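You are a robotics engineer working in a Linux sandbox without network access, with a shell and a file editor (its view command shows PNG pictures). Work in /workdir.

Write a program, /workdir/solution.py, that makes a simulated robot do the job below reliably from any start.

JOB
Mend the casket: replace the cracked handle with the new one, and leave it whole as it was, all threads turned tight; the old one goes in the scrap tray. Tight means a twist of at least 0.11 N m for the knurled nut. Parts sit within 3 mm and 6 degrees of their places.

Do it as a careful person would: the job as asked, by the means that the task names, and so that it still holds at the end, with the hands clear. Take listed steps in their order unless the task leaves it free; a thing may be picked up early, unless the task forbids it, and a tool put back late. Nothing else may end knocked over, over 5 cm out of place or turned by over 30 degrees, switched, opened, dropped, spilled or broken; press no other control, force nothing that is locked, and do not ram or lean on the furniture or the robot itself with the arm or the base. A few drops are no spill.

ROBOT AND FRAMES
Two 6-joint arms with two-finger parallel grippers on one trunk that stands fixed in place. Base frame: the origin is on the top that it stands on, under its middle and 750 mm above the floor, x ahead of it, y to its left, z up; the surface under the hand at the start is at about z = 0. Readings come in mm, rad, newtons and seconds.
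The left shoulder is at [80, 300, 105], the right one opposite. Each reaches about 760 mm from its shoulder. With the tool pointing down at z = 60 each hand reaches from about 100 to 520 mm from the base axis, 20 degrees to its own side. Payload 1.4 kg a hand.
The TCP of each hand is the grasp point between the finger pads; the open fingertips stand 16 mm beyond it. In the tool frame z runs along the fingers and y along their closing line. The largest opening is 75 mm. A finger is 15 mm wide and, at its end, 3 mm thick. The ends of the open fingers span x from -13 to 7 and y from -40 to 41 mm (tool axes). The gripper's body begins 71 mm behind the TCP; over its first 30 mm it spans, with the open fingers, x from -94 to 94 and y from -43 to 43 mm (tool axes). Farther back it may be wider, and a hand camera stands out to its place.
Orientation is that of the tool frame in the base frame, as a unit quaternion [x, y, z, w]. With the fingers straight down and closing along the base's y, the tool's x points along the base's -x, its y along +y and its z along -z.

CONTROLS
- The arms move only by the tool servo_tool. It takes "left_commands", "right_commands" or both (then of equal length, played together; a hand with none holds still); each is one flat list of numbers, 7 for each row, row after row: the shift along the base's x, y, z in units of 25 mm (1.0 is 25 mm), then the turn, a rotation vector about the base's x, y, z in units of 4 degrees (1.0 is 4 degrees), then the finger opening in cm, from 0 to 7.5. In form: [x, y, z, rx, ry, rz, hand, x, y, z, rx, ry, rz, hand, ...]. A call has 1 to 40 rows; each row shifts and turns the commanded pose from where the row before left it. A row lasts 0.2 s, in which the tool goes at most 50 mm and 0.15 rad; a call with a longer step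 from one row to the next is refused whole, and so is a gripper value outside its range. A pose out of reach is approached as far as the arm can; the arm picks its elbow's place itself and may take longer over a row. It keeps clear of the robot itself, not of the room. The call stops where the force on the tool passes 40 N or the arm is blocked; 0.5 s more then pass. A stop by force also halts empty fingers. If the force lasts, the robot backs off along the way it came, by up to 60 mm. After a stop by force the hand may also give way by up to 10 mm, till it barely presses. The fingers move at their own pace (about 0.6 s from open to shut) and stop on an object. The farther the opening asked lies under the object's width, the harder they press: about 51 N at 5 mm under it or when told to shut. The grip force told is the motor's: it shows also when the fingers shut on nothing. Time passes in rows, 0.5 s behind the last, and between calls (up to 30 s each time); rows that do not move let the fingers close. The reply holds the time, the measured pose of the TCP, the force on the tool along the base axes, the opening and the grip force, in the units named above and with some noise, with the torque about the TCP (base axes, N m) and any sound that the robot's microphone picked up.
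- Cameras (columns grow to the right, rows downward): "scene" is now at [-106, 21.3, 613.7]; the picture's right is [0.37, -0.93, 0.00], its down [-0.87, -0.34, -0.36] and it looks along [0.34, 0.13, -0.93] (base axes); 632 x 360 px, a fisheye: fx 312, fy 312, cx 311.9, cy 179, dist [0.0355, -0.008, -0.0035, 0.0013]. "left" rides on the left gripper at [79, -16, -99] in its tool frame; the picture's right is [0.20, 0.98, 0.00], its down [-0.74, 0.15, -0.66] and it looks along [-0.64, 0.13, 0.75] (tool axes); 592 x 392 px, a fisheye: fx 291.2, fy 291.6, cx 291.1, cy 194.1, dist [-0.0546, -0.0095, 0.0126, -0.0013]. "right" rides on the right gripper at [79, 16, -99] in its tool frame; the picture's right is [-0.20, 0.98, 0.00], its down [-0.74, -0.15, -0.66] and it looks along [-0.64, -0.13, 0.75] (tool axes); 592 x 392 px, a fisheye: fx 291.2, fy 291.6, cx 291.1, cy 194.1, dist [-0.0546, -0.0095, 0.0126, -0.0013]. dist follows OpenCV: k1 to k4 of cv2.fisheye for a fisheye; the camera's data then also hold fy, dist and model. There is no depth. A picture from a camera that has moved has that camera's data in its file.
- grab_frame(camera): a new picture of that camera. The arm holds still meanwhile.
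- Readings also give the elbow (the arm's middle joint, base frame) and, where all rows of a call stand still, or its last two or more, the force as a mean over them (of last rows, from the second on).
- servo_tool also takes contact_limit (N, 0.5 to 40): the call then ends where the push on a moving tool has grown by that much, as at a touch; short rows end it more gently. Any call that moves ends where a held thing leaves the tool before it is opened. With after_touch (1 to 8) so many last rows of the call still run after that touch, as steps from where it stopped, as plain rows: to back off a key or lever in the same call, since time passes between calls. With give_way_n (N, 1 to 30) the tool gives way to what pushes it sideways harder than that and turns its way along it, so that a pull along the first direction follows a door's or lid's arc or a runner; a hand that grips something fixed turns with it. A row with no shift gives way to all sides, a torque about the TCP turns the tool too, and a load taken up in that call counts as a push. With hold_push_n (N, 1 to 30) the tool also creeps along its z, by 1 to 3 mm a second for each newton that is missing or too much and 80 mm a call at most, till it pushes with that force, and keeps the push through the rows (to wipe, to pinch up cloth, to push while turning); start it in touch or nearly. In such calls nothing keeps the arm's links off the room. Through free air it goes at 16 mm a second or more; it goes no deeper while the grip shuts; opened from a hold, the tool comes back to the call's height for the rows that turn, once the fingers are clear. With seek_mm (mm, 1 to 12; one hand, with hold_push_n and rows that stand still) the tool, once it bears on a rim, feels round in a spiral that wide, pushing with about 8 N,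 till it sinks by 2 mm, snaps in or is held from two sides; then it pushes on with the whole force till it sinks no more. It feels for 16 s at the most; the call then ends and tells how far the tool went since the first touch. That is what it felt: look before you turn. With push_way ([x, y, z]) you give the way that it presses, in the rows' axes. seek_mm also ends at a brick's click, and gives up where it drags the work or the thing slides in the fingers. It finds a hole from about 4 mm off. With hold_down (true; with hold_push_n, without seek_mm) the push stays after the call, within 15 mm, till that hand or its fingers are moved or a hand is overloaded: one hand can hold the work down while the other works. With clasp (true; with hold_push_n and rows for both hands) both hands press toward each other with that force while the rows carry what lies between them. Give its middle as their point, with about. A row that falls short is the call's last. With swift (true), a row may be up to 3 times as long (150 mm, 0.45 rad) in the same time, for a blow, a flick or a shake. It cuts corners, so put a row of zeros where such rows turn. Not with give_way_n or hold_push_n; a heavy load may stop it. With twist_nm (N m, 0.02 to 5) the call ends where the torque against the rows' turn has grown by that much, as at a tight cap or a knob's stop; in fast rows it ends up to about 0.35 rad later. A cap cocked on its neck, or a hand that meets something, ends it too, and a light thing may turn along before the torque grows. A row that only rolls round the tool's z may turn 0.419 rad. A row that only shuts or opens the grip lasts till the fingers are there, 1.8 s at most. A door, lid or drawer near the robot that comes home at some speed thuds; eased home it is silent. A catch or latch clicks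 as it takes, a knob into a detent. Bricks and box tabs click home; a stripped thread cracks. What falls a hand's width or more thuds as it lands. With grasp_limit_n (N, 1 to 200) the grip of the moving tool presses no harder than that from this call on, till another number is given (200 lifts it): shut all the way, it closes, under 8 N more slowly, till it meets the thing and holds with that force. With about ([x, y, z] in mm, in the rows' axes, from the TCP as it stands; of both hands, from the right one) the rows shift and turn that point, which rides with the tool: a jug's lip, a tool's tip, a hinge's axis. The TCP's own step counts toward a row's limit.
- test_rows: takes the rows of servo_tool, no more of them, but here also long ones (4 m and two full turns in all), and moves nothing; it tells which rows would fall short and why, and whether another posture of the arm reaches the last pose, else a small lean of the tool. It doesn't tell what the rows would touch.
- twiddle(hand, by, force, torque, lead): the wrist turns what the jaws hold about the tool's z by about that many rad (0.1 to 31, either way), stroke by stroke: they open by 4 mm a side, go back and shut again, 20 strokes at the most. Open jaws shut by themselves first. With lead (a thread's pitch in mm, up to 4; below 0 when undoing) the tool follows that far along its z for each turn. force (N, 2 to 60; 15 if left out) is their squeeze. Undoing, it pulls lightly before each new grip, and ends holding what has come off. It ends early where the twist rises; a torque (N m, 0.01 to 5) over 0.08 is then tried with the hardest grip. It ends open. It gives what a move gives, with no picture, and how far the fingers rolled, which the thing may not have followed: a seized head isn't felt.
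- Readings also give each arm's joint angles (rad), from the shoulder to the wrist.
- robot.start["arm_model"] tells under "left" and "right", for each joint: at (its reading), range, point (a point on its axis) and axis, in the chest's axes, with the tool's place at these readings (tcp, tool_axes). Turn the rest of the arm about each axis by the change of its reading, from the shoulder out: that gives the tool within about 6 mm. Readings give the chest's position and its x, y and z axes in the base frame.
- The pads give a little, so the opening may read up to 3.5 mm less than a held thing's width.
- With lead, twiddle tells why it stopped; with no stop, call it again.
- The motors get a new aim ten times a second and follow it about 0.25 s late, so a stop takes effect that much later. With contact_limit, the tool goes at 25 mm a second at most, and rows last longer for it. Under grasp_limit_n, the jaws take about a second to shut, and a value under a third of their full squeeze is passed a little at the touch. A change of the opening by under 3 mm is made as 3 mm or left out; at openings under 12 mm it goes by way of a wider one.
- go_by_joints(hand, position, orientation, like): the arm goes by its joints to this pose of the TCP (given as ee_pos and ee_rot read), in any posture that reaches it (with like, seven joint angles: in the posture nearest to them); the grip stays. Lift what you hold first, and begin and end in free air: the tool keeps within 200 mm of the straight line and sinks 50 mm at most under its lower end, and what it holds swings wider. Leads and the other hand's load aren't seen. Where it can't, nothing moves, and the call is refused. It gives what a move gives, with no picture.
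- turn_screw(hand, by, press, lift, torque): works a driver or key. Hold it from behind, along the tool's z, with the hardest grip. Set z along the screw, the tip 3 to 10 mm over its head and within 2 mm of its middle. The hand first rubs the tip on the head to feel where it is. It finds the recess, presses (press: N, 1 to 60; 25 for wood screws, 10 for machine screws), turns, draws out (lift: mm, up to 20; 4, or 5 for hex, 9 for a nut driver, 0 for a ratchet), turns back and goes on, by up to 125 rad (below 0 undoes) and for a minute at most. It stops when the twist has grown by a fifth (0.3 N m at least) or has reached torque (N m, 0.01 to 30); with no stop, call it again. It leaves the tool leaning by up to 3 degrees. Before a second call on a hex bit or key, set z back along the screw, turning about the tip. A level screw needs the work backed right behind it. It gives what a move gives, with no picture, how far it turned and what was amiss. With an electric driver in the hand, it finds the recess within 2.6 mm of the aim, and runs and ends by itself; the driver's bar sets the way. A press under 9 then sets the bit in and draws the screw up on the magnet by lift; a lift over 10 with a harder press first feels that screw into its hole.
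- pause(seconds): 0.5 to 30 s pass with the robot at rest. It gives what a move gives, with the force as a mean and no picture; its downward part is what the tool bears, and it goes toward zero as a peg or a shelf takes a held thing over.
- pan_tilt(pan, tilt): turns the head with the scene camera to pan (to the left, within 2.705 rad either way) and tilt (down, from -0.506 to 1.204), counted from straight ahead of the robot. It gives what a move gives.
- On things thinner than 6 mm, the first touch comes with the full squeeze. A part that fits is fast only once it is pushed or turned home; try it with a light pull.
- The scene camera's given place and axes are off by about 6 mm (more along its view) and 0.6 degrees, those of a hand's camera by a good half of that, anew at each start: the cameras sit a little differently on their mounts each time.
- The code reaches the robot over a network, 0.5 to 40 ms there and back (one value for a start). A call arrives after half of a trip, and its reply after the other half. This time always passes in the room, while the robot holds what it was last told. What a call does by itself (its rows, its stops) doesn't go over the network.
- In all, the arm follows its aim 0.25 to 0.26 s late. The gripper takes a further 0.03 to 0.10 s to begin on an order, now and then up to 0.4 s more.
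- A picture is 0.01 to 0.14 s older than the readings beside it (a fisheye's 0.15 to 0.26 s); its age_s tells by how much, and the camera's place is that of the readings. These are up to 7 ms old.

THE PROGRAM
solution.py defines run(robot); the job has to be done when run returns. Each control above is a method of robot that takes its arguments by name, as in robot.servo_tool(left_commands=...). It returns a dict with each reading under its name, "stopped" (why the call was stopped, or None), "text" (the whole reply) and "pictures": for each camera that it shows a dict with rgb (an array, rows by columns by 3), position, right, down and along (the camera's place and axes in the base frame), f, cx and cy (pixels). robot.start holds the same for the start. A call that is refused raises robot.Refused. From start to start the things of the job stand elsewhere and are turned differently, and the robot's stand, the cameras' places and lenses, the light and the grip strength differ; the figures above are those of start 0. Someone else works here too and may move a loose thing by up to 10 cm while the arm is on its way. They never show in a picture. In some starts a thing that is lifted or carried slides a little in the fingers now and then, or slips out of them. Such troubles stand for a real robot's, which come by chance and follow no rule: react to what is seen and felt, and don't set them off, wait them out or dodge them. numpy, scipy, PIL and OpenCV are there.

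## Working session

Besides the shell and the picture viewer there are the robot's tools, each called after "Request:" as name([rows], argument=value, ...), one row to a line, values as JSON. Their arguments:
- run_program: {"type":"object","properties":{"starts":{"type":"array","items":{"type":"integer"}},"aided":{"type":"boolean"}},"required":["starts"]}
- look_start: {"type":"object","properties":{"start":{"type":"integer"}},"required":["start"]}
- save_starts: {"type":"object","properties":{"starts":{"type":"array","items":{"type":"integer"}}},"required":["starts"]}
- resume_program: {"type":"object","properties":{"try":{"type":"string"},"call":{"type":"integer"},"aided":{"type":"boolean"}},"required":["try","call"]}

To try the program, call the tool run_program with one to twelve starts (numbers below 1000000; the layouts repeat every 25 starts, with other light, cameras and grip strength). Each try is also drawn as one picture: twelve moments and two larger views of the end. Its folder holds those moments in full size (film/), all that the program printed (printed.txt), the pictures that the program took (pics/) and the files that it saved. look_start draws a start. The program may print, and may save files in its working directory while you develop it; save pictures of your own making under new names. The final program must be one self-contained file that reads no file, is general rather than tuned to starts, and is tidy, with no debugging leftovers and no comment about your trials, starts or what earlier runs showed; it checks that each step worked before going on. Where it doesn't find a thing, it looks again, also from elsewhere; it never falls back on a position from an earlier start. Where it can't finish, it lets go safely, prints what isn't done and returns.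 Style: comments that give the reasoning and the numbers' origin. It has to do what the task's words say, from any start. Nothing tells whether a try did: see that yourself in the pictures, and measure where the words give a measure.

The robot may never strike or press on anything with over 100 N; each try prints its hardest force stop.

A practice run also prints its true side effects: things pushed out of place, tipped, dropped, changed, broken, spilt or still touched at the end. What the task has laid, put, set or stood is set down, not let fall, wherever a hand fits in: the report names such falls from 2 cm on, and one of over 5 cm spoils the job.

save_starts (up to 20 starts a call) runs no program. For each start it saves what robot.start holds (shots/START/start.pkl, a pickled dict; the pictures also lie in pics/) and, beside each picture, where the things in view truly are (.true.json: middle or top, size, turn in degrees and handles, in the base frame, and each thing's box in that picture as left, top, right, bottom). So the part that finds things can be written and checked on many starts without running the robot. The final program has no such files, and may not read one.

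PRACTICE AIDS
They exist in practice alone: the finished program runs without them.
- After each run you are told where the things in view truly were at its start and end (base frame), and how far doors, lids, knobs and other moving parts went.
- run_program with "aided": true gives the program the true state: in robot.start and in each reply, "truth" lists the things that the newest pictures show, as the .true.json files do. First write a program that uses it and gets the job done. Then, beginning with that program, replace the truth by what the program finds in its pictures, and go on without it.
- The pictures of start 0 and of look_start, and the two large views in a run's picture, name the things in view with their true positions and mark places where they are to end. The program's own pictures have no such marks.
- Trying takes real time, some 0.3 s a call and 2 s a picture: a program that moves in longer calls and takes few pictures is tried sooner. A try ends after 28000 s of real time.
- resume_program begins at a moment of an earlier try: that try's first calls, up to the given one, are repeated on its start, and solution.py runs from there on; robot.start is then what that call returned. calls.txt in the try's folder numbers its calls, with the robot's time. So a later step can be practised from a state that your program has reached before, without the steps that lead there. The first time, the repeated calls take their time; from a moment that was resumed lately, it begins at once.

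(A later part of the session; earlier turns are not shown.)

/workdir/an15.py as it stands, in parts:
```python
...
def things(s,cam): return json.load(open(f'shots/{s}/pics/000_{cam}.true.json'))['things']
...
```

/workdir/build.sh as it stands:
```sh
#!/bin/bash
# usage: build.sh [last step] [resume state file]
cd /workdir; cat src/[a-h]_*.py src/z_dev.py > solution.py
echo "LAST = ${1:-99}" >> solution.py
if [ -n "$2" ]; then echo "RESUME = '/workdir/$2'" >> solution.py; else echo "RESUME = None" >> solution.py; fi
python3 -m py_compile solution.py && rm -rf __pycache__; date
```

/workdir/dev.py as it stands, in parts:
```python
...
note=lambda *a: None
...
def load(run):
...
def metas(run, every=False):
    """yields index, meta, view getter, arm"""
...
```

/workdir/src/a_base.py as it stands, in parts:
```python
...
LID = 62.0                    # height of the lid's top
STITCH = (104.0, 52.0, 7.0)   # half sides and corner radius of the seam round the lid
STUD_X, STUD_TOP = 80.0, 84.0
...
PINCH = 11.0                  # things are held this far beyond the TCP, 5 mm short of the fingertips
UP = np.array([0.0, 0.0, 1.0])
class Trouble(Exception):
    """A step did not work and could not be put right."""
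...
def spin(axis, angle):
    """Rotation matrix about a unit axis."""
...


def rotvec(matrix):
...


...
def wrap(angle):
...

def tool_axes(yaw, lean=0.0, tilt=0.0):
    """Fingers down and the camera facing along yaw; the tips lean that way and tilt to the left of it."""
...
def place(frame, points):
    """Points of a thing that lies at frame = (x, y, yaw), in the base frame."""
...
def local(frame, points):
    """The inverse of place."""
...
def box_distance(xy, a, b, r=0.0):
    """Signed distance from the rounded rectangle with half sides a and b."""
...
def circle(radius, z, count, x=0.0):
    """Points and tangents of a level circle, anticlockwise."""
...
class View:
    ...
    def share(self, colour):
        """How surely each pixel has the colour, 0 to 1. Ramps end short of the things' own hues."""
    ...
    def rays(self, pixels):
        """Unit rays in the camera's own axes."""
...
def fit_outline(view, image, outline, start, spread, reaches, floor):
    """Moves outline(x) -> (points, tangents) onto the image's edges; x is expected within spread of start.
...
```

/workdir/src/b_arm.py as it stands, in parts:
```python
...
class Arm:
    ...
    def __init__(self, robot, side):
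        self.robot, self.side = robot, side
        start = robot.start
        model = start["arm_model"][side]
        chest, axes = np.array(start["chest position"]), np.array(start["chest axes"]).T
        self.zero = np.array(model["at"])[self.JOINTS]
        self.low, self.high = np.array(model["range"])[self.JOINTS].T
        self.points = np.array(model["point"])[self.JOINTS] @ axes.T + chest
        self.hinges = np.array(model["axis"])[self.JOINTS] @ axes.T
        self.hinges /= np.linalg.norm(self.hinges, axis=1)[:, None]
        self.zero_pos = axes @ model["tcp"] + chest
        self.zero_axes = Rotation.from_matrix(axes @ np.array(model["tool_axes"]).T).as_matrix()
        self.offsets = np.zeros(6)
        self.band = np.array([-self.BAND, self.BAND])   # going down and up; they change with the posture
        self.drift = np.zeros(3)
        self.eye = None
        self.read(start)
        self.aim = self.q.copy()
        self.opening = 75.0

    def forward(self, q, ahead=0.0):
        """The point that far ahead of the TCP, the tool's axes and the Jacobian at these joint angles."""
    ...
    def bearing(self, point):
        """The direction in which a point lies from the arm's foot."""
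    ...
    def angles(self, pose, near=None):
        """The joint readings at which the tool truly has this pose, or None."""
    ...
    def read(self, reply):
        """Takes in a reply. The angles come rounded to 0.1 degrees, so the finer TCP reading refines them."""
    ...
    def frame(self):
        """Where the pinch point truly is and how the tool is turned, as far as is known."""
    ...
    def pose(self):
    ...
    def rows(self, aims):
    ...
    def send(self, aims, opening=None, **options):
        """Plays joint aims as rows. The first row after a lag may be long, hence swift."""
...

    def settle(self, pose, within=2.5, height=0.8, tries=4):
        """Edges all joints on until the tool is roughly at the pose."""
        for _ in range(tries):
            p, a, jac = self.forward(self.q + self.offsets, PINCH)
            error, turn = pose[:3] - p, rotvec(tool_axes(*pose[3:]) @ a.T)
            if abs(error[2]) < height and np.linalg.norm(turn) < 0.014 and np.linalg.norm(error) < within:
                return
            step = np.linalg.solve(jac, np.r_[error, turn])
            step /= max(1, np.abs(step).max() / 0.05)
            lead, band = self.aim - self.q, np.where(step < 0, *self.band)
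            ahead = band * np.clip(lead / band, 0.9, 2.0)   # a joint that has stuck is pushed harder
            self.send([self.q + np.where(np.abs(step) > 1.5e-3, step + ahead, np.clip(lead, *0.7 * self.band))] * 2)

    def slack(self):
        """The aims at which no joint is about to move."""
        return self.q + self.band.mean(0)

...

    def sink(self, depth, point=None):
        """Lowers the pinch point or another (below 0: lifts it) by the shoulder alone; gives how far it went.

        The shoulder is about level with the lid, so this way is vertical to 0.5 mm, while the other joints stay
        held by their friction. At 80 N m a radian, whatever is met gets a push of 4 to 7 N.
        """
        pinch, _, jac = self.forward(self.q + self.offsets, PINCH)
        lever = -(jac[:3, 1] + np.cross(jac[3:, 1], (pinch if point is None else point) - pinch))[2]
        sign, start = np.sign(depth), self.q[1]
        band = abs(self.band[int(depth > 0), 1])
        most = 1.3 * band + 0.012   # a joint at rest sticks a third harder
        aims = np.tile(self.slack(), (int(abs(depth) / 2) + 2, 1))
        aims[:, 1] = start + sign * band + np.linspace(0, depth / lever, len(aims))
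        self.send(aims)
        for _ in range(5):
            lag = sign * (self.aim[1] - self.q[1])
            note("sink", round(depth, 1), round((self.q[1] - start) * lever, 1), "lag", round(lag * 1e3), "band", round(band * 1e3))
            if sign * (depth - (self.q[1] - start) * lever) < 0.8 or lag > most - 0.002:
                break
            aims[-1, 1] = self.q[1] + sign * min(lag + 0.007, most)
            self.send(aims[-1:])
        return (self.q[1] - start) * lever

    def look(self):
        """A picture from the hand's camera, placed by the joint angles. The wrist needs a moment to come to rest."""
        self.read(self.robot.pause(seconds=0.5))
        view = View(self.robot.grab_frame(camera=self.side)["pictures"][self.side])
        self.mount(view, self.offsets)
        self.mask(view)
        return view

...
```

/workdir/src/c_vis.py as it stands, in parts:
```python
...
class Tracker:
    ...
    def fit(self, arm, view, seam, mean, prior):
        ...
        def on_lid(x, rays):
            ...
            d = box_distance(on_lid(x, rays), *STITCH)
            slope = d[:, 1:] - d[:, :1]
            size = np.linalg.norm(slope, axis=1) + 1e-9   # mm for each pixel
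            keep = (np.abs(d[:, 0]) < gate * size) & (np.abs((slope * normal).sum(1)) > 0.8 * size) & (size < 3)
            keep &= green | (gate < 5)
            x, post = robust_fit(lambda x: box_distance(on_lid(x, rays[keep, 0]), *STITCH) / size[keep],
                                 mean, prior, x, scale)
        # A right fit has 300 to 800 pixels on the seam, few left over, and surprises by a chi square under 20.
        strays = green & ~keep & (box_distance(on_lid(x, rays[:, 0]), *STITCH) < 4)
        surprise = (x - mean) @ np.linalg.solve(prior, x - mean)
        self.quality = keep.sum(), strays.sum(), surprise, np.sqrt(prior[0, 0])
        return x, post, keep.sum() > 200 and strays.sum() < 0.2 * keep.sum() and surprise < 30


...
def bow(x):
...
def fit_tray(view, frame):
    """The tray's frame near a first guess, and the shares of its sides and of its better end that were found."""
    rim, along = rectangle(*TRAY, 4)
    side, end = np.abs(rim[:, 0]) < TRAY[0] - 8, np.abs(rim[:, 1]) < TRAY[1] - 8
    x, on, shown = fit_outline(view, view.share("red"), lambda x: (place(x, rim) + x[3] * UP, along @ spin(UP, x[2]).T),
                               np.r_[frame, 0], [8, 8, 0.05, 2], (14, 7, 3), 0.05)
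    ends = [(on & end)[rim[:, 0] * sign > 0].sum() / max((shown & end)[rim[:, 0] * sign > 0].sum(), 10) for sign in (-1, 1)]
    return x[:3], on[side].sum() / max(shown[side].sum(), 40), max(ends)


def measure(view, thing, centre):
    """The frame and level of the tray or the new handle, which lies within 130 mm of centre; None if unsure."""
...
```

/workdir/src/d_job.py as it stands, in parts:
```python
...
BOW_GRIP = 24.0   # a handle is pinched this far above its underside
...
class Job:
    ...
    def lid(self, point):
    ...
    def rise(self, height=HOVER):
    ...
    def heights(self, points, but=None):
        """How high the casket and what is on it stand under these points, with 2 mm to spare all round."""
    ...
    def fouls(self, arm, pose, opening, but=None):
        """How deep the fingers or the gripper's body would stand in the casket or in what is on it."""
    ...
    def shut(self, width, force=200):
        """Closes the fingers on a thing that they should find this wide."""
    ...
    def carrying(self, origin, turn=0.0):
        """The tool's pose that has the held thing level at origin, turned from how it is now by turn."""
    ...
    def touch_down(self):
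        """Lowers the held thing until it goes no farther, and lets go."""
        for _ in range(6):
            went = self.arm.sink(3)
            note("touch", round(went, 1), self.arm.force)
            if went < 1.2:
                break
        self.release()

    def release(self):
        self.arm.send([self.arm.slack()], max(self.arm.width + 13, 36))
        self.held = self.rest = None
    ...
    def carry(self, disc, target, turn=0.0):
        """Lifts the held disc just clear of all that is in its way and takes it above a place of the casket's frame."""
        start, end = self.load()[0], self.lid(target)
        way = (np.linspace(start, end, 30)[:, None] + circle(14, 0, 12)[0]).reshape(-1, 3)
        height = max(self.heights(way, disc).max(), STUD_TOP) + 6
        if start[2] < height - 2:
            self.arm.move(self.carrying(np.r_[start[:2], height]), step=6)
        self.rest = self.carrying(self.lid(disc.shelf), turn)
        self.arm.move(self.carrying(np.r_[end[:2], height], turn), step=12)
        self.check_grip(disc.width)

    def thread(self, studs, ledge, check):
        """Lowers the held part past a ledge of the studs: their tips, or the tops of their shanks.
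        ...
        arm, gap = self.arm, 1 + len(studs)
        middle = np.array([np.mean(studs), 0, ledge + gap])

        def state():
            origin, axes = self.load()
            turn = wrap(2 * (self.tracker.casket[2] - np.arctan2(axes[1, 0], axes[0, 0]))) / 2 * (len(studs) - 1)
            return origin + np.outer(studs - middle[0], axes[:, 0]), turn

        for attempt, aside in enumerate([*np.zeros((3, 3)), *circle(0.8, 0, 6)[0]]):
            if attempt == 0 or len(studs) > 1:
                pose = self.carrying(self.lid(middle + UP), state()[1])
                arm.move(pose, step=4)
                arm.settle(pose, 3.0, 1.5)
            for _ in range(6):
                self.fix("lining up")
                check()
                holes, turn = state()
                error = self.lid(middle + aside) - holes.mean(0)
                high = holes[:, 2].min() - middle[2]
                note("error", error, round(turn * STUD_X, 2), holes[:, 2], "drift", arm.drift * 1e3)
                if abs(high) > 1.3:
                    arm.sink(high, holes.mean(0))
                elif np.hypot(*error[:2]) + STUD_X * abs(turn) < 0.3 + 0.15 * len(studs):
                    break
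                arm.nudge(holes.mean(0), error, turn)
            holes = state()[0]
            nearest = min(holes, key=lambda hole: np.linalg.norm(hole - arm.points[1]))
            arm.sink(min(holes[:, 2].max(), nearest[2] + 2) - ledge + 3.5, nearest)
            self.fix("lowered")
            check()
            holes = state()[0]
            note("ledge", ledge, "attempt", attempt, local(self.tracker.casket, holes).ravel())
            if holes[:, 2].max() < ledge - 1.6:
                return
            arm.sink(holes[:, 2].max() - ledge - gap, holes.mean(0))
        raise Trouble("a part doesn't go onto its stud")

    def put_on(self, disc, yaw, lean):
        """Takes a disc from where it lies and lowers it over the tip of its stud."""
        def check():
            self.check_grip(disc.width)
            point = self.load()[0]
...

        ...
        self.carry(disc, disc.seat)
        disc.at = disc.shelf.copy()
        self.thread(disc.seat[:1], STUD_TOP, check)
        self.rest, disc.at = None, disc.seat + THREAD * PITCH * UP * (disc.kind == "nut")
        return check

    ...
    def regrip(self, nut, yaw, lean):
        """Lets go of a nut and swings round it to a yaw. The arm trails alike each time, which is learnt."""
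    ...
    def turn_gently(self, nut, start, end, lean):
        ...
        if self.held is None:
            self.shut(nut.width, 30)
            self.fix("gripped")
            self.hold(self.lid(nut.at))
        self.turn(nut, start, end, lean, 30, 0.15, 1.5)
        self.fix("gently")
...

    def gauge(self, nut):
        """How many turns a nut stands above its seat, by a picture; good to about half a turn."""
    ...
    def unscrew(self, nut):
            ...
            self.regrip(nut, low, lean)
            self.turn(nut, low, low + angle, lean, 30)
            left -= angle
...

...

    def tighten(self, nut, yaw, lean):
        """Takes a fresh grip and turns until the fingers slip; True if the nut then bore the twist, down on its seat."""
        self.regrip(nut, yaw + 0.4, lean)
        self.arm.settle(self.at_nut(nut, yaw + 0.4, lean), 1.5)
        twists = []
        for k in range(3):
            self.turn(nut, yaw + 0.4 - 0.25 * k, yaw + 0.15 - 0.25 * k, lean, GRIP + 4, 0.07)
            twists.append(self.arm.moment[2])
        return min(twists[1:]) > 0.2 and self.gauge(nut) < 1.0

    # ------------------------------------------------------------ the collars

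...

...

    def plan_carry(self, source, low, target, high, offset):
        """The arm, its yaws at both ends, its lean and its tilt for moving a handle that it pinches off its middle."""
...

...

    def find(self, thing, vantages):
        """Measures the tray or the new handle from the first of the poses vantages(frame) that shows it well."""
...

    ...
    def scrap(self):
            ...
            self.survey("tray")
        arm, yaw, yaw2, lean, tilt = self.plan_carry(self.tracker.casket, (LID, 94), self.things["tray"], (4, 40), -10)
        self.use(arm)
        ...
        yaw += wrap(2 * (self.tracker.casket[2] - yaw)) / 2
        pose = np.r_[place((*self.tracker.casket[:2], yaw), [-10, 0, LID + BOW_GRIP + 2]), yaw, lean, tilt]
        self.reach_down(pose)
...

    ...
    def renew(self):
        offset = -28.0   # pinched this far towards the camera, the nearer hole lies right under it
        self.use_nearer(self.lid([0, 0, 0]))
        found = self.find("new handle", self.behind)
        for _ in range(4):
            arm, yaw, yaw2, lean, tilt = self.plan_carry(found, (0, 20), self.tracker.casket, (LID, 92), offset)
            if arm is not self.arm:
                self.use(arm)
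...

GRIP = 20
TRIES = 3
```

```bash
cd /workdir; for s in 4 35; do echo start $s; grep -E '^(undo|tighten|CRACK|SOUND|gbj|band|-?1 \[|Trouble|Traceback|\w*Error)' runs/018_start$s/dev.txt | sed -e 's/np.float64//g; s/[()]//g; s/\.0,/;/g' | cut -c1-170; done
```

```text
start 4
undo 4 7.6 [-0.15, -65; -0.17, -65.0]
undo 6 8.0 [-0.15, -65; -0.06, -54; -0.07, -42; -0.07, -31.0]
tighten 16 16.0 [0.14, -40; 0.07, -51; 0.14, -62; 0.26, -72.0]
tighten 16 13.5 [0.14, -73; 0.22, -73; 0.13, -73; 0.19, -73.0]
tighten 16 14.4 [0.12, -73; 0.25, -75; 0.14, -76; 0.17, -76.0]
undo 4 5.2 [-0.12, -74; -0.1, -74.0]
undo 6 8.2 [-0.16, -74; -0.09, -74; -0.15, -74; -0.13, -74.0]
undo 8 8.8 [-0.2, -69; -0.14, -68; -0.08, -68; -0.18, -68.0]
undo 10 11.7 [-0.18, -65; -0.13, -54; -0.08, -42; -0.04, -31.0]
tighten 24 21.8 [0.09, -39; 0.09, -51; 0.15, -62; 0.22, -72.0]
tighten 24 20.4 [0.19, -73; 0.31, -77; 0.19, -80; 0.13, -80.0]
tighten 24 23.8 [0.14, -80; 0.27, -80; 0.27, -81; 0.12, -81.0]
undo 4 3.6 [-0.15, -81; -0.09, -81.0]
undo 6 6.5 [-0.07, -81; -0.06, -81; -0.11, -81; -0.1, -80.0]
undo 8 10.4 [-0.18, -80; -0.05, -80; -0.18, -80; -0.12, -80.0]
undo 10 11.7 [-0.15, -80; -0.07, -80; -0.16, -79; -0.11, -79.0]
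undo 12 11.1 [-0.13, -79; -0.09, -79; -0.18, -79; -0.15, -79.0]
undo 15 17.0 [-0.18, -78; -0.08, -78; -0.24, -77; -0.15, -77.0]
undo 18 15.4 [-0.2, -69; -0.12, -57; -0.09, -46; -0.08, -34.0]
tighten 34 31.5 [0.07, -44; 0.1, -55; 0.17, -65; 0.25, -74.0]
tighten 34 34.7 [0.15, -74; 0.35, -79; 0.45, -85; 0.24, -86.0]
tighten 34 35.7 [0.38, -86; 0.09, -86; 0.41, -86; 0.28, -87.0]
undo 4 4.3 [-0.09, -87; -0.14, -87.0]
undo 6 5.1 [-0.1, -87; -0.17, -87; -0.16, -86; -0.08, -86.0]
undo 8 5.5 [-0.08, -86; -0.11, -86; -0.12, -86; -0.06, -86.0]
undo 10 10.3 [-0.13, -86; -0.21, -86; -0.12, -86; -0.08, -86.0]
undo 12 11.8 [-0.11, -86; -0.19, -85; -0.14, -85; -0.1, -85.0]
undo 15 14.4 [-0.17, -85; -0.21, -85; -0.17, -85; -0.14, -84.0]
undo 18 16.3 [-0.13, -84; -0.22, -84; -0.22, -84; -0.11, -84.0]
undo 22 19.7 [-0.14, -84; -0.25, -84; -0.24, -83; -0.16, -83.0]
undo 26 22.4 [-0.16, -83; -0.25, -83; -0.29, -78; -0.15, -65.0]
tighten 60 57.3 [0.25, -72; 0.38, -80; 0.59, -89; 0.73, -96.0]
tighten 60 58.2 [0.58, -97; 0.61, -99; 0.25, -99; 0.66, -99.0]
tighten 60 58.0 [0.37, -99; 0.66, -101; 0.36, -102; 0.46, -102.0]
undo 4 5.6 [-0.16, -102; -0.11, -102.0]
undo 6 8.7 [-0.19, -101; -0.13, -101; -0.09, -101; -0.13, -101.0]
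start 35
undo 4 2.8 [-0.11, -93; -0.09, -93.0]
undo 6 5.6 [-0.1, -93; -0.1, -93; -0.1, -85; -0.1, -74.0]
tighten 16 14.6 [0.1, -80; 0.16, -91; 0.22, -100; 0.18, -103.0]
tighten 16 16.5 [0.27, -104; 0.19, -104; 0.19, -104; 0.21, -105.0]
tighten 16 16.0 [0.23, -105; 0.18, -106; 0.14, -106; 0.23, -106.0]
undo 4 5.9 [-0.15, -106; -0.1, -106.0]
undo 6 7.8 [-0.16, -105; -0.1, -105; -0.11, -105; -0.16, -105.0]
undo 8 4.6 [-0.16, -105; -0.18, -104; -0.08, -104; -0.17, -104.0]
undo 10 9.2 [-0.17, -104; -0.16, -104; -0.11, -104; -0.23, -103.0]
undo 12 10.3 [-0.16, -103; -0.16, -103; -0.12, -103; -0.21, -102.0]
undo 15 13.6 [-0.17, -102; -0.17, -94; -0.08, -82; -0.08, -70.0]
tighten 24 21.3 [0.11, -81; 0.18, -92; 0.25, -101; 0.28, -107.0]
tighten 24 21.8 [0.23, -107; 0.29, -109; 0.2, -109; 0.33, -110.0]
tighten 24 22.6 [0.21, -110; 0.31, -110; 0.16, -110; 0.29, -110.0]
undo 4 5.9 [-0.11, -110; -0.1, -110.0]
undo 6 8.3 [-0.12, -110; -0.12, -110; -0.07, -110; -0.13, -110.0]
undo 8 10.3 [-0.2, -109; -0.1, -109; -0.13, -109; -0.15, -109.0]
undo 10 11.7 [-0.17, -109; -0.15, -108; -0.06, -108; -0.18, -108.0]
undo 12 11.6 [-0.27, -108; -0.12, -107; -0.06, -107; -0.2, -107.0]
undo 15 13.4 [-0.21, -107; -0.16, -107; -0.05, -107; -0.19, -106.0]
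undo 18 16.7 [-0.26, -106; -0.17, -96; -0.11, -84; -0.07, -73.0]
tighten 34 30.7 [0.16, -83; 0.17, -93; 0.22, -102; 0.39, -110.0]
tighten 34 33.8 [0.28, -110; 0.47, -115; 0.27, -116; 0.27, -116.0]
tighten 34 33.6 [0.16, -116; 0.45, -116; 0.31, -116; 0.21, -117.0]
undo 4 4.7 [-0.12, -117; -0.06, -116.0]
undo 6 7.4 [-0.1, -116; -0.07, -116; -0.13, -116; -0.13, -116.0]
undo 8 11.8 [-0.16, -116; -0.09, -116; -0.17, -116; -0.19, -116.0]
undo 10 11.8 [-0.19, -116; -0.09, -115; -0.19, -115; -0.19, -115.0]
undo 12 12.8 [-0.16, -115; -0.15, -115; -0.19, -115; -0.14, -115.0]
undo 15 17.5 [-0.19, -114; -0.13, -114; -0.27, -114; -0.18, -114.0]
undo 18 18.3 [-0.25, -114; -0.12, -113; -0.21, -113; -0.17, -113.0]
undo 22 20.6 [-0.22, -113; -0.16, -112; -0.21, -112; -0.21, -112.0]
undo 26 23.1 [-0.32, -111; -0.2, -111; -0.2, -111; -0.26, -105.0]
undo 32 32.8 [-0.25, -103; -0.19, -91; -0.08, -79; -0.05, -68.0]
tighten 60 58.1 [0.08, -80; 0.16, -91; 0.25, -101; 0.44, -112.0]
tighten 60 57.7 [0.23, -112; 0.56, -118; 0.7, -126; 0.57, -129.0]
tighten 60 58.0 [0.66, -130; 0.37, -130; 0.44, -130; 0.62, -131.0]
undo 4 7.3 [-0.11, -131; -0.12, -131.0]
undo 6 4.3 [-0.07, -131; -0.14, -131; -0.08, -131; -0.12, -131.0]
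undo 8 7.0 [-0.05, -131; -0.15, -131; -0.12, -131; -0.17, -131.0]
undo 10 11.1 [-0.11, -131; -0.19, -130; -0.15, -130; -0.17, -130.0]
undo 12 11.0 [-0.05, -130; -0.22, -130; -0.14, -130; -0.17, -130.0]
undo 15 12.6 [-0.05, -130; -0.18, -130; -0.15, -130; -0.18, -130.0]
undo 18 16.1 [-0.15, -130; -0.26, -130; -0.18, -129; -0.21, -129.0]
undo 22 17.3 [-0.12, -129; -0.26, -129; -0.17, -129; -0.2, -129.0]
undo 26 22.5 [-0.07, -129; -0.33, -129; -0.2, -128; -0.17, -128.0]
undo 32 32.7 [-0.14, -128; -0.45, -128; -0.31, -128; -0.22, -128.0]
gbj 437.8 [ 3.14 -0.7  -4.41]
band [[ -4.2  -14.38 -24.38 -10.26  -9.5  -16.  ]
1 [ 6.44 11.82 16.43 11.73 15.11 16.19]
-1 [ -4.69 -15.17 -15.34 -16.61 -16.58 -13.86]
1 [ 3.85 19.1   8.64 15.21 17.28 16.52]
-1 [ -9.21 -14.76 -15.39 -15.61 -17.19 -16.62]
gbj 444.1 [-1.58  0.05  1.79]
band [[ -4.2  -14.38 -24.38 -10.26  -9.5  -16.  ]
1 [ 4.37 12.26 13.81 12.82 16.25 16.07]
-1 [-10.58 -10.2  -16.97 -13.88 -18.52 -17.58]
1 [ 9.   14.88 14.74 11.63 17.63 19.92]
-1 [ -5.34 -14.89 -14.95 -12.65 -17.32 -13.97]
```

```bash
cd /workdir && rm -f src/h_exp.py && cat > an34.py <<'E'
from dev import *
log=load('018_start4')
for i in range(len(log)-14,len(log)):
    n,kw,r=log[i]
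    print(i,n,len(kw.get('left_commands',[]))//7,kw.get('grasp_limit_n'),r.get('left_ee_pos'),r.get('left_gripper_width'),r.get('left_ft_force'),r['stopped'],[l for l in r['text'].split('\n') if 'reach' in l or 'note' in l])
print(log[-1][2]['text'][:700])
E
python3 an34.py
```

```text
293 servo_tool 2 None [365.8, 62.9, 93.6] 34.6 [-0.5, -0.5, -2.5] None []
294 servo_tool 2 None [365.6, 63.3, 97.9] 34.6 [2.0, -0.9, -2.2] None []
295 servo_tool 2 None [364.6, 63.5, 94.7] 34.6 [-5.1, 4.6, -2.4] None []
296 servo_tool 5 6 [364.6, 62.9, 94.5] 24.4 [-8.3, 4.5, 0.9] None []
297 servo_tool 4 6 [365.7, 61.9, 94.4] 24.4 [-8.6, 4.6, -0.1] None []
298 servo_tool 4 6 [365.3, 62.9, 93.8] 24.0 [5.9, -5.9, 4.6] None []
299 servo_tool 4 6 [363.3, 64.2, 93.7] 24.4 [6.7, -5.3, 3.6] None []
300 servo_tool 6 None [367.2, 62.6, 96.7] 35.6 [0.1, 0.3, -2.7] None []
301 servo_tool 2 None [364.2, 66.0, 94.7] 35.6 [5.6, -3.8, 1.2] None []
302 servo_tool 2 None [365.4, 63.9, 94.4] 35.6 [-5.3, 5.7, -3.1] None []
303 servo_tool 2 None [365.7, 63.9, 97.9] 35.6 [0.0, 0.5, -3.3] None []
304 servo_tool 2 None [363.9, 65.3, 91.7] 35.6 [5.3, -3.5, 1.4] None []
305 servo_tool 5 8 [364.9, 62.7, 90.6] 25.6 [-7.3, 4.6, -0.5] None []
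306 servo_tool 4 8 [366.0, 61.9, 90.3] 26.4 [-6.7, 4.3, -0.6] None []
time_s: 396.6
left_ee_pos: [366.0, 61.9, 90.3]
left_ee_rot: [0.341, 0.94, -0.021, 0.021]
left_ft_force: [-6.7, 4.3, -0.6]
left_moment: [-0.08, 0.0, -0.11]
left_gripper_width: 26.4
left_grip_force: 7.0
left_joint angles: [0.654, 0.59, 0.0, 1.189, 1.309, 1.545, -0.04]
left_elbow: [192.1, 198.0, 323.9]
right_ee_pos: [283.8, -411.5, 180.9]
right_ee_rot: [0.219, 0.97, -0.028, 0.1]
right_ft_force: [0.5, -0.4, -0.4]
right_moment: [0.02, 0.01, -0.03]
right_gripper_width: 75.0
right_grip_force: 0.1
right_joint angles: [-0.456, -0.084, 0.0, 1.667, 1.351, 1.578, -0.014]
right_elbow: [58.0, -298.7, 368.0]
left joints allow a turn about the tool's z of: [2.094, -2.094]
chest position: [0.1, 0.0, 105.0]
c
```

```bash
cd /workdir && cp -r src old/v2 && python3 - <<'E'
import re
def sub(path, old, new):
    t=open(path).read(); assert t.count(old)==1, (path, old, t.count(old)); open(path,'w').write(t.replace(old,new))
b,c,d='src/b_arm.py','src/c_vis.py','src/d_job.py'
# A tracker
sub(c,'''        strays = green & ~keep & (box_distance(on_lid(x, rays[:, 0]), *STITCH) < 4)
''','''        strays = green & (np.abs(d[:, 0]) > 2 * size) & (d[:, 0] < 4)
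''')
# B tray
sub(c,'''    x, on, shown = fit_outline(view, view.share("red"), lambda x: (place(x, rim) + x[3] * UP, along @ spin(UP, x[2]).T),
                               np.r_[frame, 0], [8, 8, 0.05, 2], (14, 7, 3), 0.05)
''','''    # Where the camera sees a wall from outside, the red ends at that wall's foot.
    outward = np.cross(along, UP)
    rim[((local(frame, view.pos) - rim) * outward).sum(1) > 0, 2] = 0
    x, on, shown = fit_outline(view, view.share("red"), lambda x: (place(x, rim) + x[3] * UP, along @ spin(UP, x[2]).T),
                               np.r_[frame, 0], [8, 8, 0.05, 1], (20, 10, 5, 3), 0.05)
''')
# F resync, C clearance
sub(b,'''                self.aim = self.q.copy()
                raise Trouble(f"the {self.side} arm was stopped: {reply['stopped'] or 'out of reach'}")
''','''                self.aim, self.astray = self.q.copy(), True
                raise Trouble(f"the {self.side} arm was stopped: {reply['stopped'] or 'out of reach'}")

    def anchor(self):
        """After a stop nothing tells where the robot's aim lies, so in free air it is given a pose outright."""
        if self.astray:
            self.aim = self.q.copy()
            pos, axes, _ = self.forward(self.aim)
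            self.read(self.robot.go_by_joints(hand=self.side, position=pos.tolist(),
                                              orientation=Rotation.from_matrix(axes).as_quat().tolist(),
                                              like=self.reply[self.side + "_joint angles"]))
            self.astray = False

    def clear(self, pose):
        """Whether the robot lets the arm have this pose and its aim lead it, without meeting its own body."""
        q = self.angles(pose)
        aims = [q + 0.03 * np.array([0, 1, elbow, wrist, 0, 0]) for elbow in (-1, 1) for wrist in (-1, 1)]
        return "short" not in self.robot.test_rows(**self.rows(aims))["text"]
''')
sub(b,'''        self.opening = 75.0

''','''        self.astray = False
        self.opening = 75.0

''')
# settle ends by the shoulder alone
t=open(b).read()
i=t.index('    def settle(');j=t.index('    def slack(')
t=t[:i]+'''    def settle(self, pose, within=2.5, height=1.2, tries=3):
        """Edges all joints on until the tool is roughly at the pose; the shoulder alone mends the height."""
        for _ in range(tries):
            p, a, jac = self.forward(self.q + self.offsets, PINCH)
            error, turn = pose[:3] - p, rotvec(tool_axes(*pose[3:]) @ a.T)
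            if np.linalg.norm(turn) < 0.016 and np.linalg.norm(error[:2]) < within:
                break
            step = np.linalg.solve(jac, np.r_[error, turn])
            step /= max(1, np.abs(step).max() / 0.05)
            lead, band = self.aim - self.q, np.where(step < 0, *self.band)
            ahead = band * np.clip(lead / band, 0.9, 2.0)   # a joint that has stuck is pushed harder
            self.send([self.q + np.where(np.abs(step) > 1.5e-3, step + ahead, np.clip(lead, *0.7 * self.band))] * 2)
        for _ in range(3):
            high = self.frame()[0][2] - pose[2]
            if abs(high) > height:
                self.sink(high)

'''+t[j:]
i=t.index('    def sink(');j=t.index('    def look(')
t=t[:i]+'''    def descent(self, point):
        """How a point that rides with the tool moves for each radian that the shoulder lowers the arm."""
        pinch, _, jac = self.forward(self.q + self.offsets, PINCH)
        return jac[:3, 1] + np.cross(jac[3:, 1], point - pinch)

    def sink(self, depth, point=None):
        """Lowers the pinch point or another (below 0: lifts it) by the shoulder alone; gives how far it went.

        The shoulder is about level with the lid, so this way is nearly vertical, while the other joints stay
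        held by their friction. At 80 N m a radian, whatever is met gets a push of 4 to 7 N.
        """
        pinch, axes = self.frame()
        point = pinch if point is None else point
        rider, lever = axes.T @ (point - pinch), -self.descent(point)[2]
        sign, band = np.sign(depth), abs(self.band[int(depth > 0), 1])
        most = 1.3 * band + 0.012   # a joint at rest sticks a third harder
        aims = np.tile(self.slack(), (int(abs(depth) / 2) + 2, 1))
        aims[:, 1] = self.q[1] + sign * band + np.linspace(0, depth / lever, len(aims))
        for _ in range(4):
            self.send(aims)
            pinch, axes = self.frame()
            went, lag = (point - pinch - axes @ rider)[2], sign * (self.aim[1] - self.q[1])
            note("sink", round(depth, 1), round(went, 1), "lag", round(lag * 1e3), "band", round(band * 1e3))
            if sign * (depth - went) < 0.8 or lag > most - 0.002:
                break
            aims = aims[-1:]
            aims[0, 1] = self.q[1] + sign * min(lag + 0.006, most)
        return went

'''+t[j:]
open(b,'w').write(t)
# job
sub(d,'''        disc.at = disc.shelf.copy()
        self.thread(''','''        self.thread(''')
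sub(d,'''        self.rest = self.carrying(self.lid(disc.shelf), turn)
''','''        self.rest, disc.at = self.carrying(self.lid(disc.shelf), turn), disc.shelf.copy()
''')
sub(d,'''        for attempt, aside in enumerate([*np.zeros((3, 3)), *circle(0.8, 0, 6)[0]]):
''','''        for attempt, aside in enumerate([*np.zeros((2, 3)), *circle(0.55, 0, 5)[0][[0, 2, 4, 1, 3]], *circle(0.9, 0, 4)[0]]):
''')
sub(d,'''                error = self.lid(middle + aside) - holes.mean(0)
                high = holes[:, 2].min() - middle[2]
''','''                high, way = holes[:, 2].min() - middle[2], arm.descent(holes.mean(0))
                error = self.lid(middle + aside) - holes.mean(0) + (high + gap) * way / way[2]
''')
sub(d,'''                elif np.hypot(*error[:2]) + STUD_X * abs(turn) < 0.3 + 0.15 * len(studs):
''','''                elif np.hypot(*error[:2]) + STUD_X * abs(turn) < 0.15 + 0.22 * len(studs):
''')
sub(d,'''            arm.sink(min(holes[:, 2].max(), nearest[2] + 2) - ledge + 3.5, nearest)
''','''            arm.sink(min(holes[:, 2].max(), nearest[2] + 2) - ledge + 3.0, nearest)
''')
t=open(d).read()
i=t.index('    def tighten(');j=t.index('    # ------------------------------------------------------------ the collars')
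t=t[:i]+'''    def tighten(self, nut, yaw, lean):
        """Takes a fresh grip and turns until the fingers slip; True if the nut bore the twist, down on its seat."""
        self.regrip(nut, yaw + 0.4, lean)
        twists = []
        for start in yaw + 0.4 - 0.16 * np.arange(5):   # the twist swells and ebbs as the knurls pass the pads
            self.turn(nut, start, start - 0.16, lean, GRIP, 0.07)
            twists.append(self.arm.moment[2])
        return max(twists) > 0.26 and self.gauge(nut) < 1.2

'''+t[j:]
t=t.replace('GRIP = 20','GRIP = 30').replace('lean, 30, 0.15, 1.5','lean, GRIP, 0.15, 1.5').replace('low + angle, lean, 30)','low + angle, lean, GRIP)').replace('self.shut(nut.width, 30)','self.shut(nut.width, GRIP)')
open(d,'w').write(t)
sub(d,'''            self.release()
            self.rise(125)
''','''            self.release()
            self.rise(125)
            self.arm.anchor()
''')
# planning with offsets and the body check
t=open(d).read()
i=t.index('    def plan_carry(');j=t.index('    def find(self, thing')
t=t[:i]+'''    def plan_carry(self, source, low, target, high, offsets):
        """How to move a handle: the arm, its yaws at both ends, its lean, its tilt and the pinch's offset."""
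        options = [(lean + 2 * abs(tilt) + 0.35 * side + 0.12 * k, side, lean, tilt, offset)
                   for side in (0, 1) for lean in np.arange(0, 0.65, 0.1) for tilt in (0, 0.12, -0.12, 0.24, -0.24)
                   for k, offset in enumerate(offsets)]
        for _, side, *hold in sorted(options):
            first = self.grasp_yaw(self.arms[side], source, low, *hold)
            second = None if first is None else self.grasp_yaw(self.arms[side], target, high, *hold)
            if second is not None:
                note("plan", side, np.array([first, second, *hold]))
                return self.arms[side], first, second, *hold
        raise Trouble("a handle is out of reach")

    def grasp_yaw(self, arm, frame, heights, lean, tilt, offset):
        """The better of the two yaws along a handle at which an arm can hold it at these heights, or None."""
        ways = []
        for flip in (0, np.pi):
            yaw = arm.bearing(frame) + wrap(frame[2] + flip - arm.bearing(frame))
            poses = [np.r_[place((*frame[:2], yaw), [offset, 0, z + BOW_GRIP]), yaw, lean, tilt] for z in heights]
            room = min(map(arm.room, poses))
            if room > 0.07 and (heights[0] >= LID or not self.fouls(arm, poses[0], 36)) and arm.clear(poses[0]):
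                ways.append((min(room, 0.25), -abs(yaw - arm.bearing(frame)), yaw))
        return max(ways)[2] if ways else None

'''+t[j:]
t=t.replace('''arm, yaw, yaw2, lean, tilt = self.plan_carry(self.tracker.casket, (LID, 94), self.things["tray"], (4, 40), -10)''','''arm, yaw, yaw2, lean, tilt, offset = self.plan_carry(self.tracker.casket, (LID, 94), self.things["tray"], (4, 40), (0, 14, 28))''')
t=t.replace('[-10, 0, LID + BOW_GRIP + 2]','[offset, 0, LID + bow(offset)[0] - 1]')
t=t.replace('''        offset = -28.0   # pinched this far towards the camera, the nearer hole lies right under it
''','')
t=t.replace('''            arm, yaw, yaw2, lean, tilt = self.plan_carry(found, (0, 20), self.tracker.casket, (LID, 92), offset)
''','''            # Pinched 28 mm towards the camera, the nearer hole lies right under it.
            arm, yaw, yaw2, lean, tilt, offset = self.plan_carry(found, (0, 20), self.tracker.casket, (LID, 92), (-28,))
''')
open(d,'w').write(t)
E
cat > src/h_exp.py <<'E'
def extra(job):
    import json, glob
    for s in range(25):
        T = {}
        for f in glob.glob(f'/workdir/shots/{s}/**/*.true.json', recursive=True):
            d = json.load(open(f)); d = d if isinstance(d, list) else d.get('things', d)
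            for t in d:
                if 'centre' in t: T[t['name']] = np.r_[t['centre'][:2], np.radians(t['yaw'] + 90 * (t['name'] == 'scrap tray'))]
        job.tracker.state[:3] = T['green casket']; tray = T.get('scrap tray', np.array([147, 107, 1.2]))
        print('layout', s)
        for a in ((job.tracker.casket, (LID, 94), tray, (4, 40), (0, 14, 28)), (T['new handle'], (0, 20), job.tracker.casket, (LID, 92), (-28,))):
            n = len(job.robot.log); t = time.process_time()
            try: job.plan_carry(*a)
            except Trouble as e: print('   ', e)
            print('    calls', len(job.robot.log) - n, round(time.process_time() - t, 1))
E
./build.sh -1
cat > an34.py <<'E'
from dev import *
import c_dummy if False else sys
E
cat > an34.py <<'E'
from dev import *
for run,idx,tr in (('016_start3',(203,206,209,219),(236,268,0)),('016_start9',(260,263),(236,318,0))):
  for i,m,gv,a in metas(run,True):
    if i in idx:
        v=gv(); print(run,i,fit_tray(v,np.array(tr,float)),fit_tray(v,np.array(tr,float)+[6,-10,0.03]),measure(v,'tray',np.array(tr)))
E
python3 an34.py
```

```text
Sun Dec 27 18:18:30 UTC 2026
016_start3 203 (array([234.58, 270.63,  -0.01]), np.float64(0.9777777777777777), np.float64(0.0)) (array([234.7 , 270.59,  -0.01]), np.float64(0.9888888888888889), np.float64(0.0)) None
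016_start3 206 (array([234.67, 269.1 ,  -0.02]), np.float64(0.9662921348314607), np.float64(1.0)) (array([234.23, 269.08,  -0.02]), np.float64(0.9662921348314607), np.float64(0.9375)) [234.67 269.06  -0.02   0.  ]
016_start3 209 (array([229.2 , 267.76,  -0.01]), np.float64(0.984375), np.float64(0.4)) (array([229.21, 267.76,  -0.01]), np.float64(0.984375), np.float64(0.4)) None
016_start3 219 (array([229.12, 267.73,  -0.01]), np.float64(0.9375), np.float64(0.3)) (array([229.06, 267.73,  -0.01]), np.float64(0.953125), np.float64(0.3)) None
016_start9 260 (array([242.16, 322.85,   0.01]), np.float64(0.9375), np.float64(1.0)) (array([242.09, 322.85,   0.01]), np.float64(0.9479166666666666), np.float64(1.0)) [242.28 322.91   0.01   0.  ]
016_start9 263 (array([233.52, 320.78,   0.01]), np.float64(0.9420289855072463), np.float64(0.8)) (array([233.59, 320.78,   0.01]), np.float64(0.9565217391304348), np.float64(0.8)) None
```

Request:
run_program(starts=[0], aided=true)

```text
start 0: the program ran to its end; ended at 4 s after 180 calls; force stops 0; side effects: none; picture: runs/019_start0/film.png
truly, at the start (base frame, mm): green casket middle [201.0, 122.0, 42.0], turned -92.0 degrees; new handle middle [387.0, 112.0, 18.0], turned 56.0 degrees; knurled nut middle [205.0, 202.0, 81.0], turned -92.0 degrees; knurled nut middle [199.0, 42.0, 81.0], turned -92.0 degrees; cracked handle middle [202.0, 122.0, 79.0], turned -92.0 degrees; scrap tray top [245.0, 367.0, 4.0], turned -90.0 degrees; red box bag middle [395.0, -380.0, 56.0], turned -90.0 degrees; corner guard middle [352.0, -188.0, 21.0], turned 180.0 degrees; leather rosette middle [417.0, -155.0, 27.0], turned -90.0 degrees; corner guard middle [292.0, -188.0, 21.0], turned 180.0 degrees; peg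 board middle [357.0, -155.0, 15.0], turned -90.0 degrees; scrap tray middle [245.0, 367.0, 13.0], turned -90.0 degrees; corner guard middle [352.0, -122.0, 21.0], turned 90.0 degrees; corner guard middle [292.0, -122.0, 21.0], turned 90.0 degrees; beeswax stick middle [370.0, 520.0, 28.0], turned -82.0 degrees; leaflet middle [639.0, -380.0, 133.0], turned -90.0 degrees
truly, at the end (base frame, mm): green casket middle [201.0, 122.0, 42.0], turned -92.0 degrees; new handle middle [387.0, 112.0, 18.0], turned 56.0 degrees; knurled nut middle [205.0, 202.0, 81.0], turned -92.0 degrees; knurled nut middle [199.0, 42.0, 81.0], turned -92.0 degrees; cracked handle middle [202.0, 122.0, 79.0], turned -92.0 degrees; scrap tray top [245.0, 367.0, 4.0], turned -90.0 degrees; red box bag middle [395.0, -380.0, 56.0], turned -90.0 degrees; corner guard middle [352.0, -188.0, 21.0], turned 180.0 degrees; leather rosette middle [417.0, -155.0, 27.0], turned -90.0 degrees; corner guard middle [292.0, -188.0, 21.0], turned 180.0 degrees; peg board middle [357.0, -155.0, 15.0], turned -90.0 degrees; scrap tray middle [245.0, 367.0, 13.0], turned -90.0 degrees; corner guard middle [352.0, -122.0, 21.0], turned 90.0 degrees; corner guard middle [292.0, -122.0, 21.0], turned 90.0 degrees; beeswax stick middle [370.0, 520.0, 28.0], turned -82.0 degrees; leaflet middle [639.0, -380.0, 133.0], turned -90.0 degrees
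    calls 2 0.0
real 18 cpu 3 calls 181
```

```bash
cd /workdir && rm src/h_exp.py; grep -v real runs/019_start0/dev.txt | tr -s ' \n' ' ' | sed 's/layout/\n/g; s/plan//g; s/calls/c/g'
```

```text
 0  0 [-1.61 0. 0. 0. 0. ] c 2 0.0  0 [ 0.98 -1.61 0. 0. -28. ] c 3 0.0 
 1  0 [-1.22 0. 0.1 0. 0. ] c 2 0.0  0 [ 0.12 -1.22 0.2 0. -28. ] c 2 0.1 
 2  0 [-1.08 0. 0. 0. 0. ] c 2 0.0  0 [ -0.24 -1.08 0. 0. -28. ] c 2 0.0 
 3  0 [-2.01 0. 0. 0. 0. ] c 2 0.0  0 [ -0.63 -2.01 0. 0. -28. ] c 2 0.0 
 4  0 [-1.13 0. 0. 0. 0. ] c 2 0.0  0 [ 0.23 -1.13 0. 0. -28. ] c 3 0.0 
 5  0 [-1.69 0. 0. 0. 0. ] c 3 0.0  0 [ -2.79 -1.69 0. 0. -28. ] c 3 0.0 
 6  0 [-1.17 0. 0. 0. 0. ] c 2 0.0  0 [ -2.9 -1.17 0. 0. -28. ] c 3 0.0 
 7  0 [-1.47 0. 0. 0. 0. ] c 2 0.0 a handle is out of reach c 52 1.4 
 8  0 [1.06 0. 0. 0. 0. ] c 3 0.0  0 [ -0.17 1.06 0. 0. -28. ] c 3 0.0 
 9  0 [-1.59 0. 0. 0.12 0. ] c 4 0.1  0 [ -0.75 -1.59 0.1 0. -28. ] c 3 0.0 
 10  0 [-1.64 0. 0. 0. 0. ] c 3 0.0  0 [ -1.55 -1.64 0. 0. -28. ] c 3 0.0 
 11  0 [-1.54 0. 0.1 0. 0. ] c 2 0.0  0 [ 0.19 -1.54 0.1 0. -28. ] c 5 0.1 
 12  0 [-1.62 0. 0. 0. 0. ] c 2 0.0  0 [ -2.18 -1.62 0. 0. -28. ] c 3 0.0 
 13  0 [-1.94 0. 0. 0. 0. ] c 2 0.0  0 [ -1.43 -1.94 0. 0. -28. ] c 2 0.0 
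 14  0 [1.08 0. 0. 0. 0. ] c 3 0.0  0 [ -0.19 -2.06 0.1 0. -28. ] c 3 0.0 
 15  0 [1.1 0. 0. 0. 0. ] c 3 0.0  0 [ 0.12 1.1 0. 0. -28. ] c 4 0.0 
 16  0 [-1.85 -1.38 0. 0. 0. ] c 3 0.0  0 [ 0.33 -1.85 0. 0. -28. ] c 4 0.0 
 17  0 [-1.27 0. 0. 0. 0. ] c 2 0.0  0 [ -1.73 -1.27 0. 0. -28. ] c 2 0.0 
 18  0 [-2.08 0. 0. 0. 0. ] c 3 0.0  0 [ 0.1 -2.08 0. 0. -28. ] c 3 0.0 
 19  0 [-1.36 0. 0. 0. 0. ] c 2 0.0  0 [ -1.12 -1.36 0.1 0. -28. ] c 2 0.0 
 20  0 [-1.54 0. 0. 0. 0. ] c 2 0.0  0 [ -0.23 -1.54 0.2 0. -28. ] c 2 0.1 
 21  0 [-1.57 0. 0.1 0. 0. ] c 2 0.0  0 [ 0.17 -1.57 0.2 0. -28. ] c 2 0.0 
 22  0 [-1.69 0. 0. 0. 0. ] c 3 0.0  0 [ 0.03 -1.69 0. 0. -28. ] c 3 0.0 
 23  0 [ 1.17 -1.94 0. 0. 0. ] c 3 0.0  0 [ -0.17 1.17 0. 0. -28. ] c 3 0.0 
 24  0 [-0.77 0. 0. 0. 0. ] c 2 0.0  0 [ -0.07 -0.77 0. 0. -28. ] c 2 0.0 
```

```bash
cd /workdir && cat runs/01[3568]*/dev.txt | grep ' sight ' | grep -v None | python3 -c "
import sys,numpy as np
d={'nut':[],'collar':[]}
for l in sys.stdin:
    f=l.split(); d[f[1]].append((float(f[-2]),float(f[-1])))
for k,v in d.items():
    v=np.array(v); print(k,len(v),'score',np.percentile(v[:,0],[0,5,50,100]),'brass',np.sort(v[:,1])[[0,1,2,3,4,len(v)//2,-3,-2,-1]])
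"; ls runs
```

```text
nut 75 score [0.28 0.41 0.55 0.74] brass [0.   0.   0.   0.07 0.96 1.   1.   1.   1.  ]
collar 19 score [0.37  0.379 0.48  0.62 ] brass [0.   0.   0.   0.   0.   0.   0.04 0.08 0.09]
003_start0
004_start0
005_start0
006_start0
007_start0
008_start0
009_start0
010_start16
010_start3
010_start7
010_start9
011_start0
011_start10
011_start20
011_start3
011_start7
011_start9
012_start0
012_start10
012_start12
012_start20
012_start3
012_start30
012_start41
012_start9
013_start7
014_start12
014_start7
015_start0
015_start3
015_start41
015_start9
016_start0
016_start3
016_start41
016_start9
017_start0
018_start35
018_start4
019_start0
```

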